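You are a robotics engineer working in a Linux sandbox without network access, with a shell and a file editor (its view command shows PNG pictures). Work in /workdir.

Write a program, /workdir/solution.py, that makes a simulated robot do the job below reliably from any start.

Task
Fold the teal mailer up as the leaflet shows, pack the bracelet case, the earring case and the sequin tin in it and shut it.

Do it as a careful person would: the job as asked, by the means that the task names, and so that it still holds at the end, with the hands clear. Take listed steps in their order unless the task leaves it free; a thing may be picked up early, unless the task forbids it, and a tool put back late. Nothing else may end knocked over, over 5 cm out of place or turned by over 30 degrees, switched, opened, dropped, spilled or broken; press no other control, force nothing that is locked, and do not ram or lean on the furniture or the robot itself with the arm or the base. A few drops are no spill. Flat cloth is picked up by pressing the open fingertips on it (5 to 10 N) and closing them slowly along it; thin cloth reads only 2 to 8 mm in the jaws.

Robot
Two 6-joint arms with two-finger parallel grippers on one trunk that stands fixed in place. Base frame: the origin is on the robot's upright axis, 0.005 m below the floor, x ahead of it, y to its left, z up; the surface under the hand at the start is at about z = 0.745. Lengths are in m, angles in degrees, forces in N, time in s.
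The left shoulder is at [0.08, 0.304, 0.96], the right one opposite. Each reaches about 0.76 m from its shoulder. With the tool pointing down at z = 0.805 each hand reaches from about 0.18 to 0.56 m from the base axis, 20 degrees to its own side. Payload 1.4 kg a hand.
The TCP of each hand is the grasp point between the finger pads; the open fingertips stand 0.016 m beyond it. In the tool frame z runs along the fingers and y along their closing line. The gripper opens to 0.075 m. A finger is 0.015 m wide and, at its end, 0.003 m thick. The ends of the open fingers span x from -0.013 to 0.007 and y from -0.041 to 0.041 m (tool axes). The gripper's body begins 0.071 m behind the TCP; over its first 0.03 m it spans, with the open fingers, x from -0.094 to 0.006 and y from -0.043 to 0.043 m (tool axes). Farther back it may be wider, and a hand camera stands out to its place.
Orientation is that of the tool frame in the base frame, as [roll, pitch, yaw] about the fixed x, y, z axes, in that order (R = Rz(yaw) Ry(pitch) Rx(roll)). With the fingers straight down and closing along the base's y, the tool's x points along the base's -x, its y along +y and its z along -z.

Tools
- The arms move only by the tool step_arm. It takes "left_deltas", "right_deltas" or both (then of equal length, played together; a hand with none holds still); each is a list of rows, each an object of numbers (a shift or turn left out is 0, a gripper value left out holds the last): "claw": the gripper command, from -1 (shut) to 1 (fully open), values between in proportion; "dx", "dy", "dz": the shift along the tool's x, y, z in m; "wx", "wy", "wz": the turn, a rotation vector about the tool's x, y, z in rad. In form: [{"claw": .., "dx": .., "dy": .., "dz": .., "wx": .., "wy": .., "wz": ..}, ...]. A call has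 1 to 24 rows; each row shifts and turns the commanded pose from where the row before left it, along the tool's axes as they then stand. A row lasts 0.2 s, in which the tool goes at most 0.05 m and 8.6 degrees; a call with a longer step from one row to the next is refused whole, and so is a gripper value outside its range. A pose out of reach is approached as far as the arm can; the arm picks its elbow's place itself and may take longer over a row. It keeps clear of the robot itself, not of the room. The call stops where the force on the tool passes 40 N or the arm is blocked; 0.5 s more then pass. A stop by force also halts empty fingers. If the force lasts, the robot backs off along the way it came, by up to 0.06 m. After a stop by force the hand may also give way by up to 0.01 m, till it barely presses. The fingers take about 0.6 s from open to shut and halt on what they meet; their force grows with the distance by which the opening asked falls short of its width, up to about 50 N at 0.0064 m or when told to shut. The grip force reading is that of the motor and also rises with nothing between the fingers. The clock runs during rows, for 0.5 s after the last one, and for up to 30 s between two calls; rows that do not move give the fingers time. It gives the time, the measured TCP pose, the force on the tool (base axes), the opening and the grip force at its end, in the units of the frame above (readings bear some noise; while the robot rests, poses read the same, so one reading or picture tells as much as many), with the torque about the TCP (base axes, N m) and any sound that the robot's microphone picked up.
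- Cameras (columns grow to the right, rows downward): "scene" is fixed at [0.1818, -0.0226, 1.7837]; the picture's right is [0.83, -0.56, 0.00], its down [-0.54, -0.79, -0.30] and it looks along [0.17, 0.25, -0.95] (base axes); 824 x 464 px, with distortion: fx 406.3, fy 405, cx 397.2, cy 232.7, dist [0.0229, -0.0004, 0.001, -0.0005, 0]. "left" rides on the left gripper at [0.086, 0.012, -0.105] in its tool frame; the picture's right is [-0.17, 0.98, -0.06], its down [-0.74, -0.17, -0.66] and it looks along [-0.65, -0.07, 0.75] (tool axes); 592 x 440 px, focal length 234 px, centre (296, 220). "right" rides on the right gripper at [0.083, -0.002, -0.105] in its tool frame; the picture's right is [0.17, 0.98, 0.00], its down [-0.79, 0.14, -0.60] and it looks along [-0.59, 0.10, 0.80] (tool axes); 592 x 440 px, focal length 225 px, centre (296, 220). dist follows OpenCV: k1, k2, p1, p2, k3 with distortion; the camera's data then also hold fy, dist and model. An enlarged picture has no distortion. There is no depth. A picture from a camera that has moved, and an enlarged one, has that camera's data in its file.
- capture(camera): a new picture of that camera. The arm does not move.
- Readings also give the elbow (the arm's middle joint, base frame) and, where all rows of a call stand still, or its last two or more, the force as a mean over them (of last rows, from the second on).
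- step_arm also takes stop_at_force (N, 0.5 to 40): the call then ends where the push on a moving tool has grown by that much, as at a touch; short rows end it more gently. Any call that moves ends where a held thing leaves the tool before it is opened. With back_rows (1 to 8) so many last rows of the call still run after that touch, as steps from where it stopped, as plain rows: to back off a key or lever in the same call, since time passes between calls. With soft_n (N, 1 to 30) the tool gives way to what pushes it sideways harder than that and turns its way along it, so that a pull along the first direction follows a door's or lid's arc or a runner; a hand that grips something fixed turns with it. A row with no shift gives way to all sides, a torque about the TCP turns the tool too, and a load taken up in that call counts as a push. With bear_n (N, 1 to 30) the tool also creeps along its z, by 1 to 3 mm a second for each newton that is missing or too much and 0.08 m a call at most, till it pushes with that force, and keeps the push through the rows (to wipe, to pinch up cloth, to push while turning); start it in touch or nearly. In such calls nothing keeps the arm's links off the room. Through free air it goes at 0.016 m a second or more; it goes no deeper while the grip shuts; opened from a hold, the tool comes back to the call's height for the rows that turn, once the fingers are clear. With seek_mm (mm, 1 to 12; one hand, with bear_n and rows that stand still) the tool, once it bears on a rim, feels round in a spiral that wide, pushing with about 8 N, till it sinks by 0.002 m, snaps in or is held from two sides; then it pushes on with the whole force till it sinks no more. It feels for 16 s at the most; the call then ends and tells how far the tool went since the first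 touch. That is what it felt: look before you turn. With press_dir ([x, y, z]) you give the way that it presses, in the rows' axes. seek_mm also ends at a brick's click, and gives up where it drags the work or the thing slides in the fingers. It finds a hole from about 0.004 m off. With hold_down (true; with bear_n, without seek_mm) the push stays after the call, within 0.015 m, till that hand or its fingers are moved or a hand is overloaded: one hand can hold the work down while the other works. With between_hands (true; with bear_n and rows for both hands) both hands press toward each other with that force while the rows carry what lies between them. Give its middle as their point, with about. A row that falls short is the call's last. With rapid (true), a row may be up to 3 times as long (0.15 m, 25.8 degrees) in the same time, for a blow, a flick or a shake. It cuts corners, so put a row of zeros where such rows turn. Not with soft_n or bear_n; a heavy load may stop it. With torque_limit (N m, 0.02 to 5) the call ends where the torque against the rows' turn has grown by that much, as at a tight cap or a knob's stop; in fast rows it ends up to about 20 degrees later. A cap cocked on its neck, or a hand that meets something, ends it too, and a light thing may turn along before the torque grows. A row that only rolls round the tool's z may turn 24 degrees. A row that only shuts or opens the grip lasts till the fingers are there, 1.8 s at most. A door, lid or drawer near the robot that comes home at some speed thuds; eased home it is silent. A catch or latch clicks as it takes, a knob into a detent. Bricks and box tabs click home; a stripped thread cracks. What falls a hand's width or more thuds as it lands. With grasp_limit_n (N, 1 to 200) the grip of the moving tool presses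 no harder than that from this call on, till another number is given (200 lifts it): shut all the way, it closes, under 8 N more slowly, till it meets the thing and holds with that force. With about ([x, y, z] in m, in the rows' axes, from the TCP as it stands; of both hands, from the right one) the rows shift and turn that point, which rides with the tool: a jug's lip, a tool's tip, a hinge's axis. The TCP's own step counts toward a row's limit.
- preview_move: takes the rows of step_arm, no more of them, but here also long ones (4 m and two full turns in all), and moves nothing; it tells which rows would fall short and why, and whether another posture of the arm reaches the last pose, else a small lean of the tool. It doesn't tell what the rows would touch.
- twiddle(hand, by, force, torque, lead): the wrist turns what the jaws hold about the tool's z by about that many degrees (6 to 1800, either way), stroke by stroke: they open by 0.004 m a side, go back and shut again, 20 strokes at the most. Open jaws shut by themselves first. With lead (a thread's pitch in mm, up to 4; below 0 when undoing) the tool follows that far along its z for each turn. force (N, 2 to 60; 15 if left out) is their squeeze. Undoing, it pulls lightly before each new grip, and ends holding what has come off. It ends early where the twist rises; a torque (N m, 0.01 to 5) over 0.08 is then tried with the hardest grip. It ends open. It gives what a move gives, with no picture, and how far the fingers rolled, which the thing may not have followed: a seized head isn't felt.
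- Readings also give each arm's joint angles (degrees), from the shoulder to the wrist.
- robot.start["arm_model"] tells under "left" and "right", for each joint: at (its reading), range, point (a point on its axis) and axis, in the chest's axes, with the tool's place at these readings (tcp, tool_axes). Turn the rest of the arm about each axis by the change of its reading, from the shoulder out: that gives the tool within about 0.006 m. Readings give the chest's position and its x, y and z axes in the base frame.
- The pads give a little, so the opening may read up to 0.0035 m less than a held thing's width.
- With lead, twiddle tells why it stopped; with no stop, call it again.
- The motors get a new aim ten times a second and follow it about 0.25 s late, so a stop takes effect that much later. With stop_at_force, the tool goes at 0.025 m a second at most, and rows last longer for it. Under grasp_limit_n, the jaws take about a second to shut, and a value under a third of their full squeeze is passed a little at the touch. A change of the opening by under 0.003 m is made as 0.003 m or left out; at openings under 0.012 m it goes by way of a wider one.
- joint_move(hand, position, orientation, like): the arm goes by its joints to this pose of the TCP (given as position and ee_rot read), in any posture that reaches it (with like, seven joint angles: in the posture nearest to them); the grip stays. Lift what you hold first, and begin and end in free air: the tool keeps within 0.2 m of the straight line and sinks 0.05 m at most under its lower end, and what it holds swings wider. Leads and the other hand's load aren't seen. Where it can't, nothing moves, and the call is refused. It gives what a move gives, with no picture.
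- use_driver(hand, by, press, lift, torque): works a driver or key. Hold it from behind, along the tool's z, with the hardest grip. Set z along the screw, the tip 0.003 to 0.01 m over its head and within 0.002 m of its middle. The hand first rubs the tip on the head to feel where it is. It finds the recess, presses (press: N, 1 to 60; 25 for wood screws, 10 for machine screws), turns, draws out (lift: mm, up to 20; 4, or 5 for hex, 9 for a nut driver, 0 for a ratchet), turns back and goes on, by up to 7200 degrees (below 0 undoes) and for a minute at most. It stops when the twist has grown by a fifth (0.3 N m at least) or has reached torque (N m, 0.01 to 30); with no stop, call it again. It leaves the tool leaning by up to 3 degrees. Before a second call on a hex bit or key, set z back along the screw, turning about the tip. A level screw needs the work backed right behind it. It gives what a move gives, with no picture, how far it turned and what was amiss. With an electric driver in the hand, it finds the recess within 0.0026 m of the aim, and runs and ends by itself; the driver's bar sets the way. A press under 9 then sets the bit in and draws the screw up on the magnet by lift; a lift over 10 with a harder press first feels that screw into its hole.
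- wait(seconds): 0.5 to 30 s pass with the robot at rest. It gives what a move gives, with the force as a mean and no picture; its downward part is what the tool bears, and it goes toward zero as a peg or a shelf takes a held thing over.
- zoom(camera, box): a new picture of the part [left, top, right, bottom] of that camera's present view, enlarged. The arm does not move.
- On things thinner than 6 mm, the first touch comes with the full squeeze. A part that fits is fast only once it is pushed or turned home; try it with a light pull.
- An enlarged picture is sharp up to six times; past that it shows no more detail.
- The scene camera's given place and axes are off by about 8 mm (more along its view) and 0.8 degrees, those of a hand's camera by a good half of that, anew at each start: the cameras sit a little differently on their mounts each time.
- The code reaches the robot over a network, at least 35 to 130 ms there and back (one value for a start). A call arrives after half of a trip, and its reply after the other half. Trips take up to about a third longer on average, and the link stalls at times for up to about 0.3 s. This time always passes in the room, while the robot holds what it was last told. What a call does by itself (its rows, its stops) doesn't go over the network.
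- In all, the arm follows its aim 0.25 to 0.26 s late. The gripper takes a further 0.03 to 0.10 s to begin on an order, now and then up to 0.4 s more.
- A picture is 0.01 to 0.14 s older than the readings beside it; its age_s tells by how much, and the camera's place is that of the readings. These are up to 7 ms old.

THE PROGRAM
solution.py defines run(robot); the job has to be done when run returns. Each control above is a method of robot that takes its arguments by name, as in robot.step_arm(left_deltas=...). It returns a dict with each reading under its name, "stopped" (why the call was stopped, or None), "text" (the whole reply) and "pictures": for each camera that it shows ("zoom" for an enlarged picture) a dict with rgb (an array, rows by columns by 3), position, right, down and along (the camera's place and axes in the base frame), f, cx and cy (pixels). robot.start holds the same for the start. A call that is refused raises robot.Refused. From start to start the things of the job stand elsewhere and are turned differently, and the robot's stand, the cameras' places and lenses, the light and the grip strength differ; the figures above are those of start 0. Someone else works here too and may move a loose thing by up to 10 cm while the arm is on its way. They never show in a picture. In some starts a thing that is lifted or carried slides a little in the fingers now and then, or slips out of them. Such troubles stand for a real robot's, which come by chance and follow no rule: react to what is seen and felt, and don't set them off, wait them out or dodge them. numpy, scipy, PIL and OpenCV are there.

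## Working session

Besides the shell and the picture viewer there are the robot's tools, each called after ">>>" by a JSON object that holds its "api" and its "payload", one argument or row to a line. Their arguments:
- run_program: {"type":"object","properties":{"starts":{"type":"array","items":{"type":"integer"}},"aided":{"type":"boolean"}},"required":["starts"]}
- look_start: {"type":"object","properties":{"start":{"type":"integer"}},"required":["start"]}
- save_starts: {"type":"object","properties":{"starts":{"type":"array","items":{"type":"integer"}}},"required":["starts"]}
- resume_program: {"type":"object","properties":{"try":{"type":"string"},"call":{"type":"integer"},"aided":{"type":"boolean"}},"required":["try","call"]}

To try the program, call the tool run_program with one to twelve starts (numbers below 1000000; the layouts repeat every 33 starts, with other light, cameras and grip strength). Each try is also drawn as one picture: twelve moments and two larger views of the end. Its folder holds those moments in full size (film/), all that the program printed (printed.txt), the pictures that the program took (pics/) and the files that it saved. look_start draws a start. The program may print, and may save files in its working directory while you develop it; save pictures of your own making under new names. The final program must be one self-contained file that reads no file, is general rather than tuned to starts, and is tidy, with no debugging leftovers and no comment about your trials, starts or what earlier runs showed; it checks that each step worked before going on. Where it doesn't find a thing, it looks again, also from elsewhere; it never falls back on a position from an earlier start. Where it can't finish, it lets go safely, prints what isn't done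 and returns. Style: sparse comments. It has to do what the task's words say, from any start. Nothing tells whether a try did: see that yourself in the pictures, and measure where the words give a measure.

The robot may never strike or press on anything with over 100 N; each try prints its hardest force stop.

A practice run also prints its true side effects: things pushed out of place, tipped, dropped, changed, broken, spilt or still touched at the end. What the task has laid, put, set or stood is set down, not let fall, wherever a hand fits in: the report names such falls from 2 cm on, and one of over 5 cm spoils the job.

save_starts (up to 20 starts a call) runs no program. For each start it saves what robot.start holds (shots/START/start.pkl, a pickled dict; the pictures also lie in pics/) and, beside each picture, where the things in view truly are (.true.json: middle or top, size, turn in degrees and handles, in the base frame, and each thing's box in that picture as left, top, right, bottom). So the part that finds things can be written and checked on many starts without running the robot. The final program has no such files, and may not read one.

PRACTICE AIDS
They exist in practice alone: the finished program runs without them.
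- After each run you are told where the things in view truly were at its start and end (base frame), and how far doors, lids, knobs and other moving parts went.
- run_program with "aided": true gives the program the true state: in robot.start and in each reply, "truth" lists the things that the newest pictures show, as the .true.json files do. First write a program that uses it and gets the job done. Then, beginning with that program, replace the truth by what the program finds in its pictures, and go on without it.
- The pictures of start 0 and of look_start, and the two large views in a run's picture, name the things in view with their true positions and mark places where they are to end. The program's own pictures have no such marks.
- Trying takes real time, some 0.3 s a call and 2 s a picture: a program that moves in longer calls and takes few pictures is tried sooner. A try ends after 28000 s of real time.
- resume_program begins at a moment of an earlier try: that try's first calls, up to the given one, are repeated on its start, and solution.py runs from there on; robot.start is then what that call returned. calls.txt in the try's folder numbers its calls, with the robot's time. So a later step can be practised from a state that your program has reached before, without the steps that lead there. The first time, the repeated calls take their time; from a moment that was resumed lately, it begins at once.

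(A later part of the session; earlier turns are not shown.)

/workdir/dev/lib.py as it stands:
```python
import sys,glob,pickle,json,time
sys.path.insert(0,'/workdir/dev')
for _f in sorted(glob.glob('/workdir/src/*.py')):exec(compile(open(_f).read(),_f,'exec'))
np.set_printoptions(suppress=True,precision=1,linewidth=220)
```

```bash
cd /workdir && cat src/d_plan.py
```

```text
# ---------------------------------------------------------------- watching

TABLE = 745
HOME = (410, 110, -90)
FLAT = np.r_[15, 15, 3, np.full(len(HINGES), 0.01)]
DRIFT = np.r_[8, 8, 3, np.full(len(HINGES), 4.0)]
# The angles at which a side's outer wall, top and inner wall come to rest on their way to being locked.
WALL_STATES = [(0, 0, 22), (42, 0, 18), (40, 45, 16), (45, 45, 42), (51, 45, 68), (89.7, 77, 102.3)]


class Watcher(Body):
    """What the robot knows of the mailer, the things and the room.

    Work on one side of the mailer is described in axes in which that side is the right one.
    """

    def __init__(self, robot):
        super().__init__(robot)
        self.scene = robot.start["pictures"]["scene"]
        self.greys = {name: grey_of(picture) for name, picture in robot.start["pictures"].items()}
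        self.scene_error = np.eye(4)
        self.box, self.board, self.room = level(*HOME, TABLE), None, None
        self.angles, self.doubt, self.drift = dict.fromkeys(HINGES, 0.0), FLAT.copy(), DRIFT.copy()
        self.things, self.side, self.right_limit, self.towable = {}, "right", -300, False

    @property
    def mirror(self):
        return np.diag([SIGN[self.side], 1.0, 1, 1])

    @property
    def axes(self):
        return self.box @ self.mirror

    def part(self, name):
        return name if name in PANELS else f"{self.side} {name.replace('_', ' ')}"

    def angle(self, name):
        return self.angles[self.part(name)]

    def spot(self, name, u, v, outside=0.0, **angles):
        """Where a point of the blank, so far off its outer face, gets to with these hinge angles."""
        poses = fold(self.angles | {self.part(hinge): angle for hinge, angle in angles.items()})
        return carry(self.mirror @ poses[NAMES.index(self.part(name))] @ self.mirror, [u, v, -outside])

    def expect(self, doubt, **angles):
        for name, angle in angles.items():
            self.angles[self.part(name)] = angle
            self.doubt[3 + HINGES.index(self.part(name))] = doubt

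    def fix(self, **angles):
        """Note creases that can no longer move."""
        self.expect(0.1, **angles)
        self.drift[[3 + HINGES.index(self.part(name)) for name in angles]] = 0.1

    def robot_balls(self, margin):
        return np.vstack([MOUNTS] + [np.c_[arm.balls(arm.q, self.opening(arm)), RADII + margin]
                                     for arm in self.arms.values()])

    def hand_view(self, arm, doubt=(0.5, 0.15)):
        picture = self.robot.capture(camera=arm.name)["pictures"][arm.name]
        return View(picture, arm.tip() @ arm.eye, doubt, self.greys[arm.name], self.robot_balls(2))

    def scene_view(self, points=None, doubt=(2, 0.15)):
        """A picture from the scene camera, enlarged round the points if any are given."""
        if points is None:
            picture = self.robot.capture(camera="scene")["pictures"]["scene"]
        else:
            pixels = project(self.scene, carry(invert(self.scene_error @ camera_pose(self.scene)), points))
            size = np.array(self.scene["rgb"].shape[1::-1])
            box = np.r_[np.clip(pixels.min(0) - 25, 0, size - 80), np.clip(pixels.max(0) + 25, 80, size)]
            picture = self.robot.zoom(camera="scene", box=box.astype(int).tolist())["pictures"]["zoom"]
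        return View(picture, self.scene_error @ camera_pose(picture), doubt, self.greys["scene"],
                    self.robot_balls(4 + doubt[0]))

    def look(self, *arms, unsure=(), around=0):
        """Find the mailer's pose and folds anew, trusting the first hand's camera the most.

        For hinges that may stand at any angle, the hands first get out of the scene camera's way.
        """
        views = [self.hand_view(arm, doubt) for arm, doubt in zip(arms, [(0.5, 0.15), (1.5, 0.4)])]
        if unsure:
            self.stand_clear(*arms)
        area = carry(self.box, skin(self.angles))[:, None] + around * COMPASS[::3]
        views.append(self.scene_view(area.reshape(-1, 3)))
        fit = self.explain(views, unsure, 90 if around else 40)
        if fit.share < 0.45:
            raise Trouble("the mailer is not where it was")
        self.box, self.angles, self.doubt = fit.box, fit.angles, fit.doubt
        self.towable |= self.angles["front"] > 20.5
        return fit

    def explain(self, views, unsure, span):
        """The best fit, trying other places for the mailer and other angles for hinges that look wrong."""
        doubt = np.hypot(self.doubt, self.drift)
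        best = Fit(views, self.box, self.angles, doubt)
        rough = find_mailer(views[-1], self.box, self.angles, place_of(self.box)[2] + np.arange(-span, span + 1, 5))
        if rough is not None and np.any(apart(rough, best.box) > [8, 5]):
            best = max(best, Fit(views, rough, self.angles, doubt), key=lambda fit: fit.score)
        # The tuck flap is mostly seen edge on, and may then look wrong at any angle.
        steady = (self.drift[3:] < 1) | (np.array([*self.angles.values()]) < 12) | np.isin(HINGES, "tuck")
        urge = np.where(np.isin(HINGES, [*map(self.part, unsure)]), 1000.0, -1000 * steady)
        for _ in range(len(unsure) + 2):
            index = np.argmax(best.suspicion + urge)
            if best.suspicion[index] + urge[index] < 12:
                break
            hinge, reluctance = HINGES[index], 0.04 if urge[index] > 0 else 14 / doubt[3 + index] ** 2
            urge[index] = -1000
            states = [[angle] for angle in range(-15, 111, 25) if abs(angle - best.angles[hinge]) > 10]
            if hinge.endswith("outer"):
                states = WALL_STATES
            doubt[3 + index:3 + index + len(states[0])] = 10
            rivals = [Fit(views, best.box, best.angles | dict(zip(HINGES[index:], state)), doubt) for state in states]
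            best = max(best, *rivals,
                       key=lambda fit: fit.score - reluctance * abs(fit.angles[hinge] - self.angles[hinge]))
        return best


# ---------------------------------------------------------------- planning

HAND = slice(2 * len(FINGER) + len(PALM))
LINKS = slice(HAND.stop, None)
HAUL, NEVER = 4, 1e4
STRIDES = 0.2 * length(np.moveaxis(np.indices((3, 3, 3)) - 1, 0, -1) * [0.5, 1, 1])


def lack(room, wanted):
    return np.maximum(wanted - room, 0) ** 2


def clearance(tree, points, radii=0):
    return np.minimum(tree.query(points, distance_upper_bound=100)[0], 100) - radii


def spacing(balls, others):
    """The free room round each ball of one arm up to the other arm."""
    return (length(balls[..., None, :] - others[..., None, :, :]) - RADII).min(-1) - RADII


class Planner(Watcher):
    """Free ways for the arms, and places for the mailer at which they can work on it."""

    def __init__(self, robot):
        super().__init__(robot)
        self.chance = np.random.default_rng(0)
        self.chosen, self.failed = None, []

    def path(self, arm):
        return Path(arm, self.axes)

    def hazard(self, arm, postures, card, bulk):
        other = self.other(arm)
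        balls = arm.balls(postures, max(arm.gap, 40))
        radii = RADII + bulk * (RADII == RADII[0])
        room = np.min([clearance(card, balls, radii), clearance(self.room.obstacles, balls, radii),
                       balls[..., 2] - radii - self.box[2, 3], balls[..., 1] - radii - self.right_limit + 100,
                       spacing(balls, other.balls(other.goal, other.gap))], 0)
        return lack(room, 32).max(-1) + 10 * lack(arm.ease(arm.tip(postures)), 3)

    def travel(self, arm, pose, gap=None, bulk=0):
        """Take the hand to a pose in the base frame, round whatever is in the way."""
        end = arm.solve(pose)
        card = cKDTree(carry(self.box, skin(self.angles)))
        route = np.linspace(arm.goal, end, 4)
        lifted = [[arm.goal, *(arm.inverse(moved(stop, z=lift)) for stop in (arm.tip(arm.goal), pose)), end]
                  for lift in (40, 80, 130)]
        routes = np.array([route, *lifted])
        for spread in (25, 20, 15, 10, 6, 4, 0):
            routes[:, 1:3] = np.clip(routes[:, 1:3], *arm.limits.T)
            postures = np.linspace(routes[:, :-1], routes[:, 1:], 7, axis=2).reshape(len(routes), -1, 6)
            steps = length(np.diff(arm.balls(postures, OPEN), axis=1)).max(-1)
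            hazard = self.hazard(arm, postures, card, bulk)
            route = routes[np.argmin((steps * (20 + hazard[:, 1:] + hazard[:, :-1])).sum(1))]
            if hazard[0].max() <= hazard[0, [0, -1]].max() + 1 and spread == 25:
                break
            scatter = self.chance.normal(size=(40, 4, 6)) * self.chance.random((40, 4, 1)) * [[0], [1], [1], [0]]
            routes = np.array([route, *(route + spread * scatter)])
        self.play(Path(arm).swing(route[1]).swing(route[2], gap).swing(end))

    def rest(self, arm):
        point = np.array([290, 560 if arm is self.left else max(self.right_limit, -450), self.box[2, 3] + 235])
        return frame(attitude(arm.bearing(point) + 180), point)

    def park(self, arm):
        if apart(arm.tip(arm.goal), self.rest(arm))[0] > 20:
            self.travel(arm, self.rest(arm))

    def stand_clear(self, *first):
        for arm in dict.fromkeys([*first, self.left, self.right]):
            self.park(arm)

    def inspect(self, hinges):
        """Look from aside as well, since different angles can look alike from above."""
        index, ways = NAMES.index(self.part(hinges[0])), np.arange(180, 361, 15)
        aim = carry(fold(self.angles)[index], OUTLINES[index].mean(0))
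        poses = self.box @ frame(turn(Z, ways), aim) @ frame(attitude(0, 30), (110, 0, 130))
        card = cKDTree(carry(self.box, skin(self.angles)))
        costs = {arm: self.hazard(arm, arm.inverse(poses), card, 0) - 50 * sin(ways) for arm in self.arms.values()}
        arm = min(costs, key=lambda arm: costs[arm].min())
        self.travel(arm, poses[costs[arm].argmin()], NARROW)
        self.look(arm, unsure=hinges)

    def crowding(self, boxes):
        """What speaks against the mailer lying at these poses."""
        close = lack(clearance(self.room.obstacles, carry(boxes, skin(self.angles)[::2])), 20).sum(-1) / 25
        return close + lack(self.room.depth(carry(boxes, OUTLINES[0])), 5).max(-1) / 60

    def strain(self, plan, boxes):
        """How near to its limits a plan takes the arms. To press on the table, they aim nearer to the body."""
        eases = [arm.ease(boxes[..., None, :, :] @ poses, 22 * (poses[:, 2, 3:] < 3)).min(-1)
                 for arm, poses in plan.items()]
        return sum(lack(ease, 5) / 2 + lack(ease, 18) / 120 + 5 * lack(ease, -1) for ease in eases)

    def risk(self, plan, boxes):
        """How near a plan takes the arms to the table's edge, the room, the mailer and each other."""
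        card, total, bodies = cKDTree(skin(self.angles)), 0, []
        for arm, poses in plan.items():
            tips = boxes[:, None] @ poses
            balls = arm.balls(arm.inverse(tips), 40)
            links = (balls[:, :, LINKS] - boxes[:, None, None, :3, 3]) @ boxes[:, None, :3, :3]
            total += (lack(self.room.depth(tips[..., :3, 3]), 55) * (poses[:, 2, 3] < 3)).max(1) / 15
            total += lack(clearance(self.room.obstacles, balls, RADII), 15).max((1, 2)) / 8
            total += lack(clearance(card, links, RADII[LINKS]), 6).max((1, 2)) / 12
            bodies.append(balls)
        if len(bodies) == 2:
            worker, holder = bodies[0], bodies[1][:, :1]
            total += lack(np.minimum(spacing(worker, holder), spacing(holder, worker))[..., LINKS], 15).max((1, 2)) / 12
        return total

    def grips(self):
        """The ways to move the mailer, each with its plan, its cost, and whether it can turn it."""
        grips = []
        if self.angles["back"] < 40:
            ways = product(self.arms.values(), (-130, 0, 130), range(0, 360, 45))
            grips += [(partial(self.drag, arm, pose), {arm: np.array([pose, backed(pose, 50)])}, 3, False)
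                      for arm, u, camera in ways for pose in [frame(attitude(camera), (u, 0, 2))]]
        if self.towable:
            ways = product(self.arms.values(), (-40, 40), (0, 180), (0, -12, 12, -24, 24))
            grips += [(partial(self.tow, arm, way), {arm: self.front_keys(*way)}, abs(way[2]) / 12, True)
                      for arm, *way in ways]
        return grips

    def haulage(self, yaw):
        """Places for the mailer, the cost of getting to each, and a function that gives the first move there."""
        here, grips = place_of(self.box), self.grips()
        yaw = here[2] + wrap(yaw - here[2])
        spans = [at + step * np.arange(min((low - at) // step, -1), max((high - at) // step, 1) + 1)
                 for at, step, low, high in zip(here, (16, 36, 9), (290, -100, yaw - 70), (540, 440, yaw + 70))]
        places = np.stack(np.meshgrid(*spans, indexing="ij"), -1)
        boxes = level(*np.moveaxis(places, -1, 0), self.box[2, 3])
        strain = np.array([extra + self.strain(plan, boxes) + NEVER * (not turns) * (places[..., 2] != here[2])
                           for _, plan, extra, turns in grips])
        toll = (strain + self.crowding(boxes)) / 6 + np.maximum(strain - 12, 0)
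        held, free = np.full(strain.shape, NEVER), NEVER * np.any(places != here, -1)
        for _ in range(36):
            held = np.minimum(grey_erosion(held, structure=-STRIDES[None]) + toll, free + strain + HAUL)
            free = np.minimum(free, held.min(0))

        def first_move(goal):
            route = [np.unravel_index(length(places - goal).argmin(), free.shape)]
            grip = held.argmin(0)[route[0]]
            costs = np.pad(held[grip], 1, constant_values=np.inf)
            while held[grip][route[-1]] < (free + strain[grip] + HAUL)[route[-1]]:
                near = costs[tuple(slice(i, i + 3) for i in route[-1])] + STRIDES + NEVER * (STRIDES == 0)
                route.append(tuple(np.add(route[-1], np.unravel_index(near.argmin(), near.shape)) - 1))
            if free[route[-1]] > 0:
                return first_move(places[route[-1]])
            return partial(grips[grip][0], np.array([boxes[node] for node in route[::-1]]))

        return places[free > 0], free[free > 0], first_move

    def rate(self, plan, variants, home, places, fares=0):
        """The best pair of a place and a variant: its cost, the variant's index, and the place."""
        boxes = level(*places.T, self.box[2, 3])
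        askew = np.abs(wrap(places[:, 2] - home[2]))
        away = (length(places[:, :2] - home[:2]) / 200) ** 2 + (askew / 40) ** 2 + lack(-askew, -55) / 10
        cost = fares + away + self.crowding(boxes)
        fair = np.argsort(cost)[:1500]
        choices = []
        for index, (extra, self.side, *arguments) in enumerate(variants):
            poses = {arm: placed(self.mirror, np.array(keys)) for arm, keys in plan(*arguments).items()}
            total = extra + 2 * self.failed.count(index) + cost[fair] + self.strain(poses, boxes[fair])
            few = np.argsort(total)[:80]
            total = total[few] + self.risk(poses, boxes[fair[few]])
            choices.append((total.min(), index, places[fair[few[total.argmin()]]]))
        return min(choices)

    def station(self, plan, variants, home=HOME, moves=8):
        """Choose among the variants of a step, first moving the mailer where that helps.

        A variant is its cost, its side and the plan's arguments. The plan gives each arm's key poses.
        """
        for move in range(moves + 1):
            staying, self.chosen, _ = self.rate(plan, variants, home, place_of(self.box)[None])
            cost = worth = staying - 2 - move
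            if worth > HAUL + 1 and move < moves:
                *ways, first_move = self.haulage(home[2])
                cost, _, place = self.rate(plan, variants, home, *ways)
            _, self.side, *arguments = variants[self.chosen]
            self.report(staying, cost, [first_move(place)] if cost < worth else [], arguments)
            if cost >= worth:
                return arguments
            self.side = "right"
            first_move(place)()

    def report(self, *_):
        pass

    def approach(self, *aims):
        """Bring each hand to its pose and opening."""
        arms = [arm for arm, _, _ in aims]
        self.park(self.other(arms[0]))
        for arm, pose, gap in aims:
            self.travel(arm, placed(self.axes, pose), gap)
        self.confirm(*arms)

    def confirm(self, *arms):
        """See that the mailer still lies as it did."""
        before = self.box
        self.look(*arms)
        if np.any(apart(before, self.box) > [15, 8]):
            raise Trouble("the mailer has moved")

    def clamp(self, path, force):
        """Play a path, shut the jaws, and make sure that they hold card."""
        self.play(path.jaws(0), grasp_limit_n=force)
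        if self.opening(path.arm) > 5:
            self.play(Path(path.arm).stay(5))
        if not 1 < self.opening(path.arm) < 8:
            raise Trouble("the jaws missed the card")

    def follow(self, arm, poses, limit=60, **options):
        for pose in poses:
            if self.steer(self.path(arm).line(pose, **{"rows": 2} | options), tries=1) > limit:
                raise Trouble("the hand is caught")

    def press_on(self, arm, pose, force):
        self.play(self.path(arm).line(moved(pose, z=8), 10).line(pose, 3).stay().stay(4, force=-force * Z))

    def lift_off(self, arm, height=80):
        self.play(self.path(arm).unload().back(12, rows=2).shift(z=height))

    def drag(self, arm, pose, boxes, force=11):
        """Slide the flat blank under the open fingertips. They slip on it, and so have to go farther."""
        self.approach((arm, moved(pose, z=50), OPEN))
        self.press_on(arm, pose, force)
        farther = frame(origin=np.outer([0.15, 0.3, 0.45], (boxes[-1] - boxes[0])[:3, 3])) @ boxes[-1]
        route, path = [*boxes, *farther[arm.ease(farther @ pose) > 3]], Path(arm)
        for before, after in zip(route, route[1:]):
            path.line(after @ pose, 12, force=force * (0.5 * unit((after - before)[:3, 3]) - Z))
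        self.play(path)
        self.play(Path(arm).line(arm.tip(), rows=3, force=-force * Z).shift(z=3, rows=3, relax=True).shift(z=60))
        self.box = boxes[-1]
        self.doubt[:3] = 15, 15, 8
        self.look(arm, around=40)

    @property
    def front_slope(self):
        """The angle at which the front wall is held. It would slide out of jaws that close much more askew."""
        return min(self.angles["front"] + 32, 62) if self.angles["front"] < 62 else 90

    def on_front(self, u, camera, lean, angle=None):
        """The pose in which the jaws hold the front wall by its faces."""
        slope = self.front_slope
        reach = 41 if slope < 90 else 37
        point = turn(X, -(angle or slope)) @ [u, -reach, 0] - 61.5 * Y
        return frame(turn(X, 90 - slope) @ attitude(camera, lean), point)

    def over_front(self, *way):
        return backed(self.on_front(*way, self.angles["front"]), 50)

    def front_keys(self, *way):
        return np.array([self.on_front(*way), self.on_front(*way, self.angles["front"]), self.over_front(*way)])

    def around_front(self, *way):
        """The pose from which the jaws close on the front wall, and the room that it takes up between them."""
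        wall, slope = self.angles["front"], self.front_slope
        slack = 22 * sin(slope - wall)
        return moved(self.on_front(*way, wall), 0, -sin(slope) * slack / 2, 1.5 - cos(slope) * slack / 2), slack

    def take_front(self, arm, *way):
        around, slack = self.around_front(*way)
        self.steer(self.path(arm).line(backed(around, 34), 12), within=1.5)
        self.play(self.path(arm).line(around, 7))
        self.clamp(self.path(arm).stay(gap=slack + 3).line(self.on_front(*way), rows=5, gap=0), 30)

    def leave_front(self, arm, *way):
        path = self.path(arm).unload(2).line(self.around_front(*way)[0], rows=4, gap=32)
        self.play(path.stay().back(50), grasp_limit_n=200)

    def tow(self, arm, way, boxes):
        """Slide the mailer by its front wall."""
        self.approach((arm, self.over_front(*way), 32))
        self.take_front(arm, *way)
        held, path = moved(self.on_front(*way), z=1), Path(arm)
        for before, after in zip(boxes, boxes[1:]):
            path.line(after @ held, 12, rows=1 + int(apart(before, after)[1] / 4))
        # A wall that springs back far pushes the mailer away as the jaws open.
        beyond = boxes[-1] @ moved(held, y=-10)
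        if self.front_slope < 90 and arm.ease(beyond) > 0:
            path.line(beyond)
        try:
            self.steer(path)
        finally:
            self.box = level(*place_of(arm.tip() @ invert(held)), self.box[2, 3])
            self.doubt[:3] = 12, 12, 6
        self.leave_front(arm, *way)
        self.look(arm)
```

```bash
cd /workdir && cat src/c_sight.py
```

```text
# ------------------------------------------------------------------- sight

def tint(rgb):
    """Red and blue against green, as logarithms."""
    light = np.log(rgb.astype(np.float32) + 8)
    return light[..., ::2] - light[..., 1:2]


def grey_of(picture):
    colours = tint(picture["rgb"])
    return np.median(colours[(picture["rgb"].max(-1) > 70) & (np.abs(colours[..., 0]) < 0.4)], axis=0)


def pick(image, pixels, outside=0):
    """The image's values at these pixels."""
    grid = np.float32(pixels).reshape(-1, *pixels.shape[-2:])
    values = cv2.remap(image, grid, None, cv2.INTER_LINEAR, borderValue=outside)
    return values.reshape(pixels.shape[:-1] + image.shape[2:])


def project(lens, points):
    """Pixels of points that are given in a camera's axes."""
    x, y = np.moveaxis(np.clip(points[..., :2] / np.maximum(points[..., 2:], 1), -3, 3), -1, 0)
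    k1, k2, p1, p2, k3 = np.zeros(5) if lens.get("dist") is None else lens["dist"]
    square = x * x + y * y
    bulge = 1 + square * (k1 + square * (k2 + square * k3)) + 2 * (p1 * y + p2 * x)
    return np.stack([(x * bulge + p2 * square) * lens["f"] + lens["cx"] - 0.5,
                     (y * bulge + p1 * square) * lens.get("fy", lens["f"]) + lens["cy"] - 0.5], -1)


class View:
    """A picture, the pose of its camera, and how far that pose may be off (mm, degrees)."""

    def __init__(self, picture, pose, doubt, grey, balls):
        self.picture, self.pose, self.doubt = picture, pose, np.repeat(doubt, 3)
        self.rgb = cv2.GaussianBlur(picture["rgb"].astype(np.float32), (0, 0), 0.7)
        self.tint = tint(self.rgb) - np.float32(grey)
        self.teal = np.clip((-self.tint[..., 0] - 0.15) / 0.2, 0, 1)
        self.green = np.maximum(self.rgb[..., 1] - self.rgb[..., 0] * np.float32(np.exp(-grey[0])), 0)
        y, x = np.indices(self.teal.shape)[:, 2::4, 2::4] + 0.5
        self.rays = unit(np.stack([x - picture["cx"], y - picture["cy"], 0 * x + picture["f"]], -1))
        self.hidden = self.covered(balls)

    def pixels(self, points):
        return project(self.picture, carry(invert(self.pose), points))

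    def covered(self, balls):
        """Where these balls stand in the way."""
        middles, radii = carry(invert(self.pose), balls[:, :3]), balls[:, 3]
        tangent = (middles ** 2).sum(1) - radii ** 2
        apart_from_lens = tangent > 30 ** 2
        met = (self.rays @ middles[apart_from_lens].T > np.sqrt(tangent[apart_from_lens])).any(-1)
        return cv2.resize(cv2.dilate(np.float32(met), np.ones((3, 3))), self.teal.shape[::-1])

    def mismatch(self, panels):
        """How much of the picture is teal beside these panels, or not teal on them, as a share of its teal."""
        seen = self.hidden[2::4, 2::4] < 0.5
        teal = self.teal[2::4, 2::4][seen]
        return np.abs(teal - np.isfinite(cast(panels, np.zeros(3), self.rays[seen]))).sum() / (teal.sum() + 800)

    def edges(self, box, angles, change, span):
        """The edge points in sight.

        For each: how it shifts with each unknown, how well each shift suits, its panel, its share of the
        picture's edge there, and whether it is bound to show.
        """
        into = invert(self.pose @ nudge(change))
        panels = into @ box @ fold(angles)
        own = panels[EDGE_PANEL]
        points, outward, normal = each(own, EDGE) + own[:, :3, 3], each(own, EDGE_OUT), own[:, :3, 2]
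        facing = -(unit(points) * normal).sum(1)
        face = normal * np.sign(facing)[:, None]
        cut = EDGE_NEIGHBOUR < 0
        bared = cut & ((unit(points) * outward).sum(1) < -0.3)
        points = points + HALF_CARD * face
        pixels = project(self.picture, points)
        rates = np.stack([project(self.picture, points + axis) - pixels for axis in np.eye(3)], 1)
        across = unit((np.cross(normal, outward)[..., None] * rates).sum(1)[:, ::-1] * [1, -1])
        across *= np.sign(((outward[..., None] * rates).sum(1) * across).sum(1))[:, None]
        slope = (rates * across[:, None]).sum(-1)

        def depth(shift):
            return cast(panels, np.zeros(3), unit(points + shift * unit(slope)))

        lone = np.isinf(depth(3.5)) & np.isinf(depth(7))
        bent = (normal * panels[EDGE_NEIGHBOUR, :3, 2]).sum(1) < cos(35)
        keep = ((cut | bent) & (bared | (np.abs(facing) > 0.08)) & (points[:, 2] > 30) & (depth(-2.5) < np.inf)
                & (depth(0) > length(points) - 6) & (pick(self.hidden, pixels, 1) < 0.5))
        keep[0] |= not keep.any()

        axes = np.vstack([panels[0, :3, 2], each(panels[1:], np.cross([PANELS[n][2] for n in HINGES], Z))])
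        pivots = each(panels, np.array([place * way for _, place, way, _ in PANELS.values()])) + panels[:, :3, 3]
        turning = np.radians((np.cross(axes, points[:, None] - pivots) * slope[:, None]).sum(-1))
        turning[:, 1:] *= HANGS_ON[EDGE_PANEL]
        shifts = np.c_[slope @ panels[0, :3, :2], turning, -slope, np.radians(np.cross(slope, points))]
        pixels, ends = pixels[keep], (lone | bared)[keep]
        shares = 1 / np.exp(-cdist(pixels, pixels, "sqeuclidean") / 32).sum(1)
        profiles = self.profiles(pixels, across[keep], span, ends[:, None], lone[keep, None])
        return shifts[keep], profiles, EDGE_PANEL[keep], shares, ends

    def profiles(self, pixels, across, span, ends, lone):
        """How much like the card's edge the picture looks, each half pixel along these lines."""
        line = pixels[:, None] + np.arange(-span - 4, span + 4.1, 0.5)[:, None] * across[:, None]
        green, teal, hidden = pick(self.green, line), pick(self.teal, line), pick(self.hidden, line, 1)

        def at(values, shift):
            return values[:, 8 + shift:values.shape[1] - 8 + shift]

        drop = (at(green, -2) - at(green, 2)) / (np.maximum(at(green, -5), at(green, 5)) + 8)
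        match = np.where(ends, np.maximum(drop, 0), np.abs(drop)) * at(teal, -5) * (1 - 0.8 * lone * at(teal, 8))
        return np.where(at(hidden, 0) > 0.5, 0.1, np.tanh(match))


def search(shifts, profiles, state, doubt):
    """The change of the unknowns that puts the most edge points on edges."""
    middle, rows = profiles.shape[1] // 2, np.arange(len(profiles))[:, None]
    width = middle // 8 | 1
    merit = np.pad(cv2.blur(cv2.dilate(np.float32(profiles), np.ones((1, width))), (width, 1)), ((0, 0), (1, 1)))
    singles = np.eye(len(state))[:, None] * np.linspace(-3, 3, 61)[:, None]
    places = np.array(list(product(np.linspace(-2.5, 2.5, 15), repeat=3))) @ np.eye(len(state))[:3]
    step = np.zeros(len(state))
    for moves in [places, *singles[3:3 + len(HINGES)], places / 5]:
        trials = step + moves * doubt
        cells = np.clip(2 * shifts @ trials.T + middle + 1.5, 0, 2 * middle + 2).astype(int)
        step = trials[np.argmax(merit[rows, cells].sum(0) - (((state + trials) / doubt) ** 2).sum(1))]
    return step


def polish(shifts, profiles, state, doubt):
    """The change of the unknowns that brings edge points onto the nearest edges, and the doubt that is left."""
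    middle, rows = profiles.shape[1] // 2, np.arange(len(profiles))
    peak = np.argmax((profiles * (1 - 0.4 * np.abs(np.linspace(-1, 1, 2 * middle + 1))))[:, 1:-1], 1) + 1
    before, best, after = (profiles[rows, peak + k] for k in (-1, 0, 1))
    miss = (peak - middle + np.clip((after - before) / np.maximum(4 * best - 2 * before - 2 * after, 1e-3), -1, 1)) / 2
    step = np.zeros(len(state))
    for _ in range(4):
        weight = (best > 0.15) * best / (1 + (middle / 6) ** 2) / (1 + ((miss - shifts @ step) * 8 / middle) ** 2)
        spread = np.linalg.inv(shifts.T * weight @ shifts + np.diag(doubt ** -2.0))
        step = spread @ (shifts.T * weight @ miss - state / doubt ** 2)
    return step, np.sqrt(np.diag(spread)), best


class Fit:
    """The mailer's model laid on the edges in some views. The doubt is that of its x, y, yaw and hinges."""

    def __init__(self, views, box, angles, doubt):
        count = len(doubt)
        doubt = np.concatenate([doubt] + [view.doubt for view in views])
        state = np.zeros(len(doubt))
        for span in (60, 40, 24, 12, 7, 4, 3):
            state[3:count] = np.maximum(state[3:count], LOWEST - [*angles.values()])
            self.box = box @ level(*state[:3])
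            self.angles = {name: angles[name] + change for name, change in zip(HINGES, state[3:])}
            changes = state[count:].reshape(-1, 6)
            self.cameras = [view.pose @ nudge(change) for view, change in zip(views, changes)]
            found = [view.edges(self.box, self.angles, change, span) for view, change in zip(views, changes)]
            shifts = np.vstack([np.c_[own[:, :count], np.kron(which, own[:, count:])]
                                for which, (own, *_) in zip(np.eye(len(views)), found)])
            _, profiles, panels, shares, ends = map(np.concatenate, zip(*found))
            if span > 20:
                state += search(shifts, profiles, state, doubt)
            else:
                step, left, match = polish(shifts, profiles, state, doubt)
                state += step
        shown = np.clip((match - 0.1) / 0.2, 0, 1)
        merit = shares * (shown - np.where(ends, 0.65, 0.42))
        self.doubt, self.share = left[:count], np.average(shown, weights=shares * ends + 1e-9)
        self.suspicion = -(merit * ends) @ HANGS_ON[panels]
        mismatch = sum(view.mismatch(invert(camera) @ self.box @ fold(self.angles))
                       for view, camera in zip(views, self.cameras))
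        self.score = merit.sum() - 300 * mismatch
        self.matched = int(shown.sum())


# -------------------------------------------------------------------- room

CELL = 4
GRID = np.stack(np.meshgrid(np.arange(0, 940, CELL), np.arange(-760, 900, CELL), 0.0, indexing="ij"), -1)[:, :, 0]
MOUNTS = np.array([[60, y, z, 62] for y in (-300, 300) for z in (870, 930, 990)])


def disc(radius):
    return cv2.getStructuringElement(cv2.MORPH_ELLIPSE, (2 * radius + 1,) * 2)


def from_above(view, height):
    """The pixels of a level grid, and which of its cells the robot leaves in sight."""
    cells, lens = GRID + height * Z, view.pose[:3, 3]
    pixels = view.pixels(cells)
    seen = pick(view.hidden, pixels, 1) < 0.05
    for top in (800, 850):
        x, y, _ = np.moveaxis(cells + (lens - cells) * (top - height) / (lens[2] - height), -1, 0)
        seen &= (x > 165) | (np.abs(y) > 445)
    return pixels, seen


def shading(view, height):
    """The colours of a level grid, how sharply they change, and which cells are in sight."""
    pixels, seen = from_above(view, height)
    light = np.log(cv2.GaussianBlur(pick(view.rgb, pixels), (0, 0), 0.7) + 8)
    return light, cv2.morphologyEx(light, cv2.MORPH_GRADIENT, disc(1)).max(-1), cv2.erode(np.uint8(seen), disc(3)) > 0


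def find_mailer(view, box, angles, yaws):
    """The pose at which the mailer's shape covers the most teal, or None."""
    height, lens = box[2, 3], view.pose[:3, 3] - box[:3, 3]
    pixels, seen = from_above(view, height)
    teal = (pick(view.teal, pixels) > 0.5) & (pick(view.tint, pixels)[..., 1] < 0.3)
    votes = np.float32(seen * (2.0 * teal - 1))
    outlines = [carry(pose, outline) for pose, outline in zip(fold(angles), OUTLINES)]
    best, pose = 0.2, None
    for yaw in yaws:
        card = np.zeros((171, 171), np.float32)
        for outline in outlines:
            rays = outline @ turn(Z, yaw).T - lens
            cv2.fillPoly(card, [np.int32((lens - rays * lens[2] / rays[:, 2:])[:, 1::-1] / CELL + 85.5)], 1)
        score = cv2.filter2D(votes, -1, 2 * card - cv2.dilate(card, disc(4)), borderType=cv2.BORDER_CONSTANT)
        if score.max() / card.sum() > best:
            best, pose = score.max() / card.sum(), level(*GRID.reshape(-1, 3)[score.argmax(), :2], yaw, height)
    return pose


class Room:
    """The table's front edge and what stands on the table beside the mailer."""

    def __init__(self, views, box, board, things):
        self.height = box[2, 3]
        colours, contrast = np.full(GRID.shape, np.nan, np.float32), np.full(GRID.shape[:2], np.inf)
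        for view in views:
            light, steps, seen = shading(view, self.height)
            colours[seen], contrast[seen] = np.fmax(colours, light)[seen], np.minimum(contrast, steps)[seen]
        card = cv2.dilate(np.uint8(panel_at(carry(invert(box), GRID)) >= 0), disc(3)) > 0
        colours[card] = np.nan
        self.edge = self.front_edge(colours, box)
        rough = np.uint8((contrast > 0.13) & np.isfinite(contrast) & ~card & (self.depth(GRID) > 16))
        _, labels, stats, _ = cv2.connectedComponentsWithStats(rough)
        self.clutter = (rough > 0) & (stats[labels, cv2.CC_STAT_AREA] > 25)
        cells = GRID[::2, ::2][self.clutter[::2, ::2]]
        cells = cells[np.any(np.abs(carry(invert(board), cells))[:, :2] > BOARD_HALF[:2] + 45, 1)]
        cells = np.vstack([cells + 4 * Z] + [cells[::2] + z * Z for z in range(25, 200, 25)]) + self.height * Z
        self.fixed = np.vstack([cells, carry(board, BOARD_SKIN)])
        self.set_out(board, things)

    def set_out(self, board, things):
        rims = [carry(pose, rim(name)) for name, pose in things.items()]
        self.obstacles = cKDTree(np.vstack([self.fixed, carry(board, BOARD_SKIN), *rims]))

    @staticmethod
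    def front_edge(colours, box):
        """The line x = a + b y across which the colour changes the most steadily."""
        a, b = np.meshgrid(np.arange(100, 420, 3.0), np.arange(-0.4, 0.4, 0.01))
        y = np.arange(-450, 750, 8.0)
        cells = (np.stack(np.broadcast_arrays(y, a[..., None] + b[..., None] * y), -1) - GRID[0, 0, 1::-1]) / CELL
        step = np.abs(pick(colours, cells + [0, 1.5], np.nan) - pick(colours, cells - [0, 1.5], np.nan)).max(-1)
        beyond = np.abs(pick(colours, cells + [0, 9], np.nan) - pick(colours, cells + [0, 2], np.nan)).max(-1)
        score = np.nansum(np.minimum(step, 0.2) - np.minimum(beyond, 0.2) - 0.04, -1)
        score[a + b * box[1, 3] > box[0, 3] - 50] = 0
        best = score.argmax()
        return (a.flat[best], b.flat[best]) if score.max() > 1 else (150.0, 0.0)

    def depth(self, points):
        """How far points lie behind the table's front edge."""
        return points[..., 0] - self.edge[0] - self.edge[1] * points[..., 1]


# ------------------------------------------------------------------ things

THICK, BOARD = 17, 9
BOARD_HALF = np.array([145, 50, 0])
BOARD_SKIN = np.mgrid[-1:1:31j, -1:1:11j, :1].reshape(3, -1).T * BOARD_HALF
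# Length, width, the turn after which it looks the same, and tint.
THINGS = {
    "bracelet case": (100, 40, 180, (0.27, 0.49)),
    "earring case": (50, 50, 90, (0.86, 0.03)),
    "sequin tin": (44, 44, 15, (0.21, -0.77)),
}
COMPASS = turn(Z, np.arange(0, 360, 15)) @ X


def corners(name):
    """The corners of a thing's coloured part, from the middle of its underside."""
    long, wide, period, _ = THINGS[name]
    if period < 90:
        return np.vstack([(wide / 2 - 2.5) * COMPASS + THICK * Z, (wide / 2 - 0.5) * COMPASS + 10 * Z])
    return np.array(list(product((-long / 2, long / 2), (-wide / 2, wide / 2), (4, THICK))))


def rim(name):
    """Points round a thing's top."""
    long, wide, period, _ = THINGS[name]
    ring = COMPASS if period < 90 else COMPASS / np.abs(COMPASS).max(1)[:, None]
    return ring * [long / 2, wide / 2, 0] + THICK * Z


def find_board(view, points, height):
    """The pose at which the board's outline lies on sharp edges and takes in the most of these points."""
    def outline(margin, middle):
        ends = (BOARD_HALF + margin) * [[1, 1, 0], [1, -1, 0], [-1, -1, 0], [-1, 1, 0]] @ turn(Z, yaw).T
        return [np.int32((ends + middle)[:, 1::-1] / CELL + 0.5)]

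    _, steps, seen = shading(view, height)
    votes, best, pose = np.float32(np.where(seen, np.minimum(steps, 0.4), 0.15)), -np.inf, None
    for yaw in range(0, 180, 2):
        inner, outer = (cv2.polylines(np.zeros((85, 85)), outline(margin, 42 * CELL), True, 1) for margin in (-2, 16))
        score = cv2.filter2D(votes, -1, inner / inner.sum() - 0.5 * outer / outer.sum())
        for point in points:
            score += cv2.fillPoly(0 * votes, outline(-12, point - GRID[0, 0]), 0.1)
        if score.max() > best:
            best, pose = score.max(), level(*GRID.reshape(-1, 3)[score.argmax(), :2], yaw, height)
    return pose


def patches(view, name, distance):
    """Outlines of the patches that have a thing's colour. From high above, the tin may glare instead."""
    *_, period, colour = THINGS[name]
    along = view.tint @ np.float32(unit(colour))
    masks = [(along > 0.45 * length(colour)) & (along > cos(28) * length(view.tint))]
    masks += [view.rgb[..., 0] > light for light in (205, 228, 248) if period < 90 and distance > 500]
    for mask in masks:
        mask = cv2.morphologyEx(np.uint8(mask), cv2.MORPH_CLOSE, disc(1 + int(4 * view.picture["f"] / distance)))
        yield from sorted(cv2.findContours(mask, cv2.RETR_EXTERNAL, cv2.CHAIN_APPROX_NONE)[0], key=len)[-20:]


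def find_thing(view, name, height):
    """For each patch of its colour: how badly that suits its shape (mm), and the pose that it gives."""
    lens, ways = view.picture, COMPASS[:, :2].T
    for patch in patches(view, name, view.pose[2, 3] - height):
        rays = np.c_[patch[:, 0] - [lens["cx"], lens["cy"]], np.full(len(patch), lens["f"])] @ view.pose[:3, :3].T
        scales = (height + THICK - view.pose[2, 3]) / np.minimum(rays[:, 2:], -1e-3)
        middle, size, yaw = cv2.minAreaRect(np.float32(view.pose[:2, 3] + scales * rays[:, :2]))
        if min(size) < 28 or max(size) > 1.6 * THINGS[name][0] or scales.mean() > 4:
            continue
        guess, extent = level(*middle, yaw + 90 * np.argmax(size), height), (patch[:, 0] @ ways).max(0) + 0.4

        def misfit(change):
            return scales.mean() * ((view.pixels(carry(guess @ level(*change), corners(name))) @ ways).max(0) - extent)

        result = least_squares(misfit, np.zeros(3), x_scale=5, max_nfev=12)
        yield result.fun.std() + abs(result.fun.mean()) / 4, guess @ level(*result.x)
```

```bash
cd /workdir && cat dev/riv.py; echo ------; cat dev/ex.py; echo -----; cat dev/vt.py; echo ----; cat dev/ed.py; cat dev/go.sh; grep NUDGE runs/124_*/log.txt | head
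```

```text
"""riv.py hinge run:n ...: scores of rival angles"""
exec(open('/workdir/dev/vt.py').read().split("if __name__")[0])
h=sys.argv[1].replace('_',' ');i=HINGES.index(h)
for f in sys.argv[2:]:
    D=load(f);box,ang,doubt=D['prior'];doubt=np.hypot(doubt,D['drift']);b=Fit(D['views'],box,ang,doubt);doubt[3+i]=10
    R=[Fit(D['views'],b.box,b.angles|{h:a},doubt) for a in range(-15,111,25)]
    print(f,'true',round(D['T'].get(h,99)),f'fit {b.angles[h]:.0f} susp {b.suspicion[i]:.0f} score {b.score:.0f}:',*[f'{r.angles[h]:.0f}:{r.score-b.score:+.0f}' for r in R])
------
"""ex.py run:n ...: explain again"""
exec(open('/workdir/dev/vt.py').read().split("if __name__")[0])
for f in sys.argv[1:]:
    D=load(f);W=Watcher.__new__(Watcher);W.box,W.angles,W.doubt=D['prior'];W.drift,W.side=D['drift'],D['side']
    fit=W.explain(D['views'],D['unsure'],40);print(f,errs(D,fit),'|',*[f'{SH[h]}{W.angles[h]:.0f}>{fit.angles[h]:.0f}' for h in HINGES if abs(W.angles[h]-fit.angles[h])>6])
-----
exec(open('/workdir/dev/lib.py').read())
import os;os.makedirs('/tmp/vt',exist_ok=True);os.chdir('/tmp/vt');from w import LONG,SHORT;os.chdir('/workdir')
SH={n:SHORT[LONG[n]] for n in HINGES}
def load(f):
    if not os.path.exists(f):r,n=f.split(':');f=glob.glob(f'runs/{r}*/*_{int(n):04d}.pkl')[0]
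    D=pickle.load(open(f,'rb'));V=[]
    for name,p,pose,doubt,grey,balls,_ in D['shots']:
        p=dict(p);p['rgb']=cv2.imdecode(p['rgb'],1);b=balls.copy();b[len(MOUNTS):,3]+=6 if name=='scene' else 2;V.append(View(p,pose,doubt,grey,b))
    D['views']=V;D['T']={n:D['truth']['teal mailer '+LONG[n]]['now'] for n in HINGES if 'teal mailer '+LONG[n] in D['truth']};D['f']=f;return D
def errs(D,fit,thr=3.5):
    return f'{fit.matched},{fit.share:.2f} '+' '.join(f"{SH[n]}{t:.0f}{fit.angles[n]-t:+.0f}({fit.doubt[3+HINGES.index(n)]:.1f})" for n,t in D['T'].items() if abs(fit.angles[n]-t)>thr)
def draw(D,fit,out='dev/a.png',H=600):
    ims=[]
    for v,c in zip(D['views'],fit.cameras):
        k=H/v.rgb.shape[0];im=np.float32(v.picture['rgb']);im=255*(im/255)**.7;im[...,0]+=25*v.hidden;im=cv2.resize(np.uint8(im.clip(0,255))[...,::-1],None,fx=k,fy=k,interpolation=cv2.INTER_CUBIC)
        for A,col in((fit.angles|D['T'],(0,255,255)),(fit.angles,(0,0,255))):
            P=invert(c)@fit.box@fold(A);own=P[EDGE_PANEL];pts=each(own,EDGE)+own[:,:3,3];vis=cast(P,np.zeros(3),unit(pts))>length(pts)-6
            for x,y in project(v.picture,pts[vis&(pts[:,2]>30)]):cv2.circle(im,(int((x+.5)*k),int((y+.5)*k)),1,col,-1)
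        ims.append(im[:,int(im.shape[1]*.15):int(im.shape[1]*.85)] if im.shape[1]>1.5*H else im)
    cv2.imwrite(out,np.hstack(ims))
def refit(D):
    box,ang,doubt=D['prior'];return Fit(D['views'],box,ang,np.hypot(doubt,DRIFT))
if __name__=='__main__':
    D=load(sys.argv[1]);f=refit(D);print(errs(D,f));draw(D,f)
----
import glob
def sub(a,b,count=1):
    hits=[f for f in sorted(glob.glob('/workdir/src/*.py'))+['/workdir/dev/w.py'] if a in open(f).read()]
    assert len(hits)==1,(hits,a[:80])
    t=open(hits[0]).read();assert count==0 or t.count(a)==count,(t.count(a),a[:80]);open(hits[0],'w').write(t.replace(a,b))
def method(name,new):
    """replace a whole def"""
    import re
    for f in sorted(glob.glob('/workdir/src/*.py')):
        t=open(f).read();m=re.search(r'^( *)def '+name+r'\(',t,re.M)
        if m:
            e=re.compile(r'\n+(?= {0,%d}[^ \n])|\n*\Z'%len(m[1])).search(t,m.end());open(f,'w').write(t[:m.start()]+new.strip('\n')+t[e.start():]);return
    raise KeyError(name)
#!/bin/bash
echo "import sys;sys.path.insert(0,'/workdir/dev');import w
def run(robot): w.main(robot,$1)" > /workdir/solution.py
runs/124_start103/log.txt:NUDGE
runs/124_start39/log.txt:NUDGE
runs/124_start40/log.txt:NUDGE
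runs/124_start43/log.txt:NUDGE
runs/124_start54/log.txt:NUDGE
```

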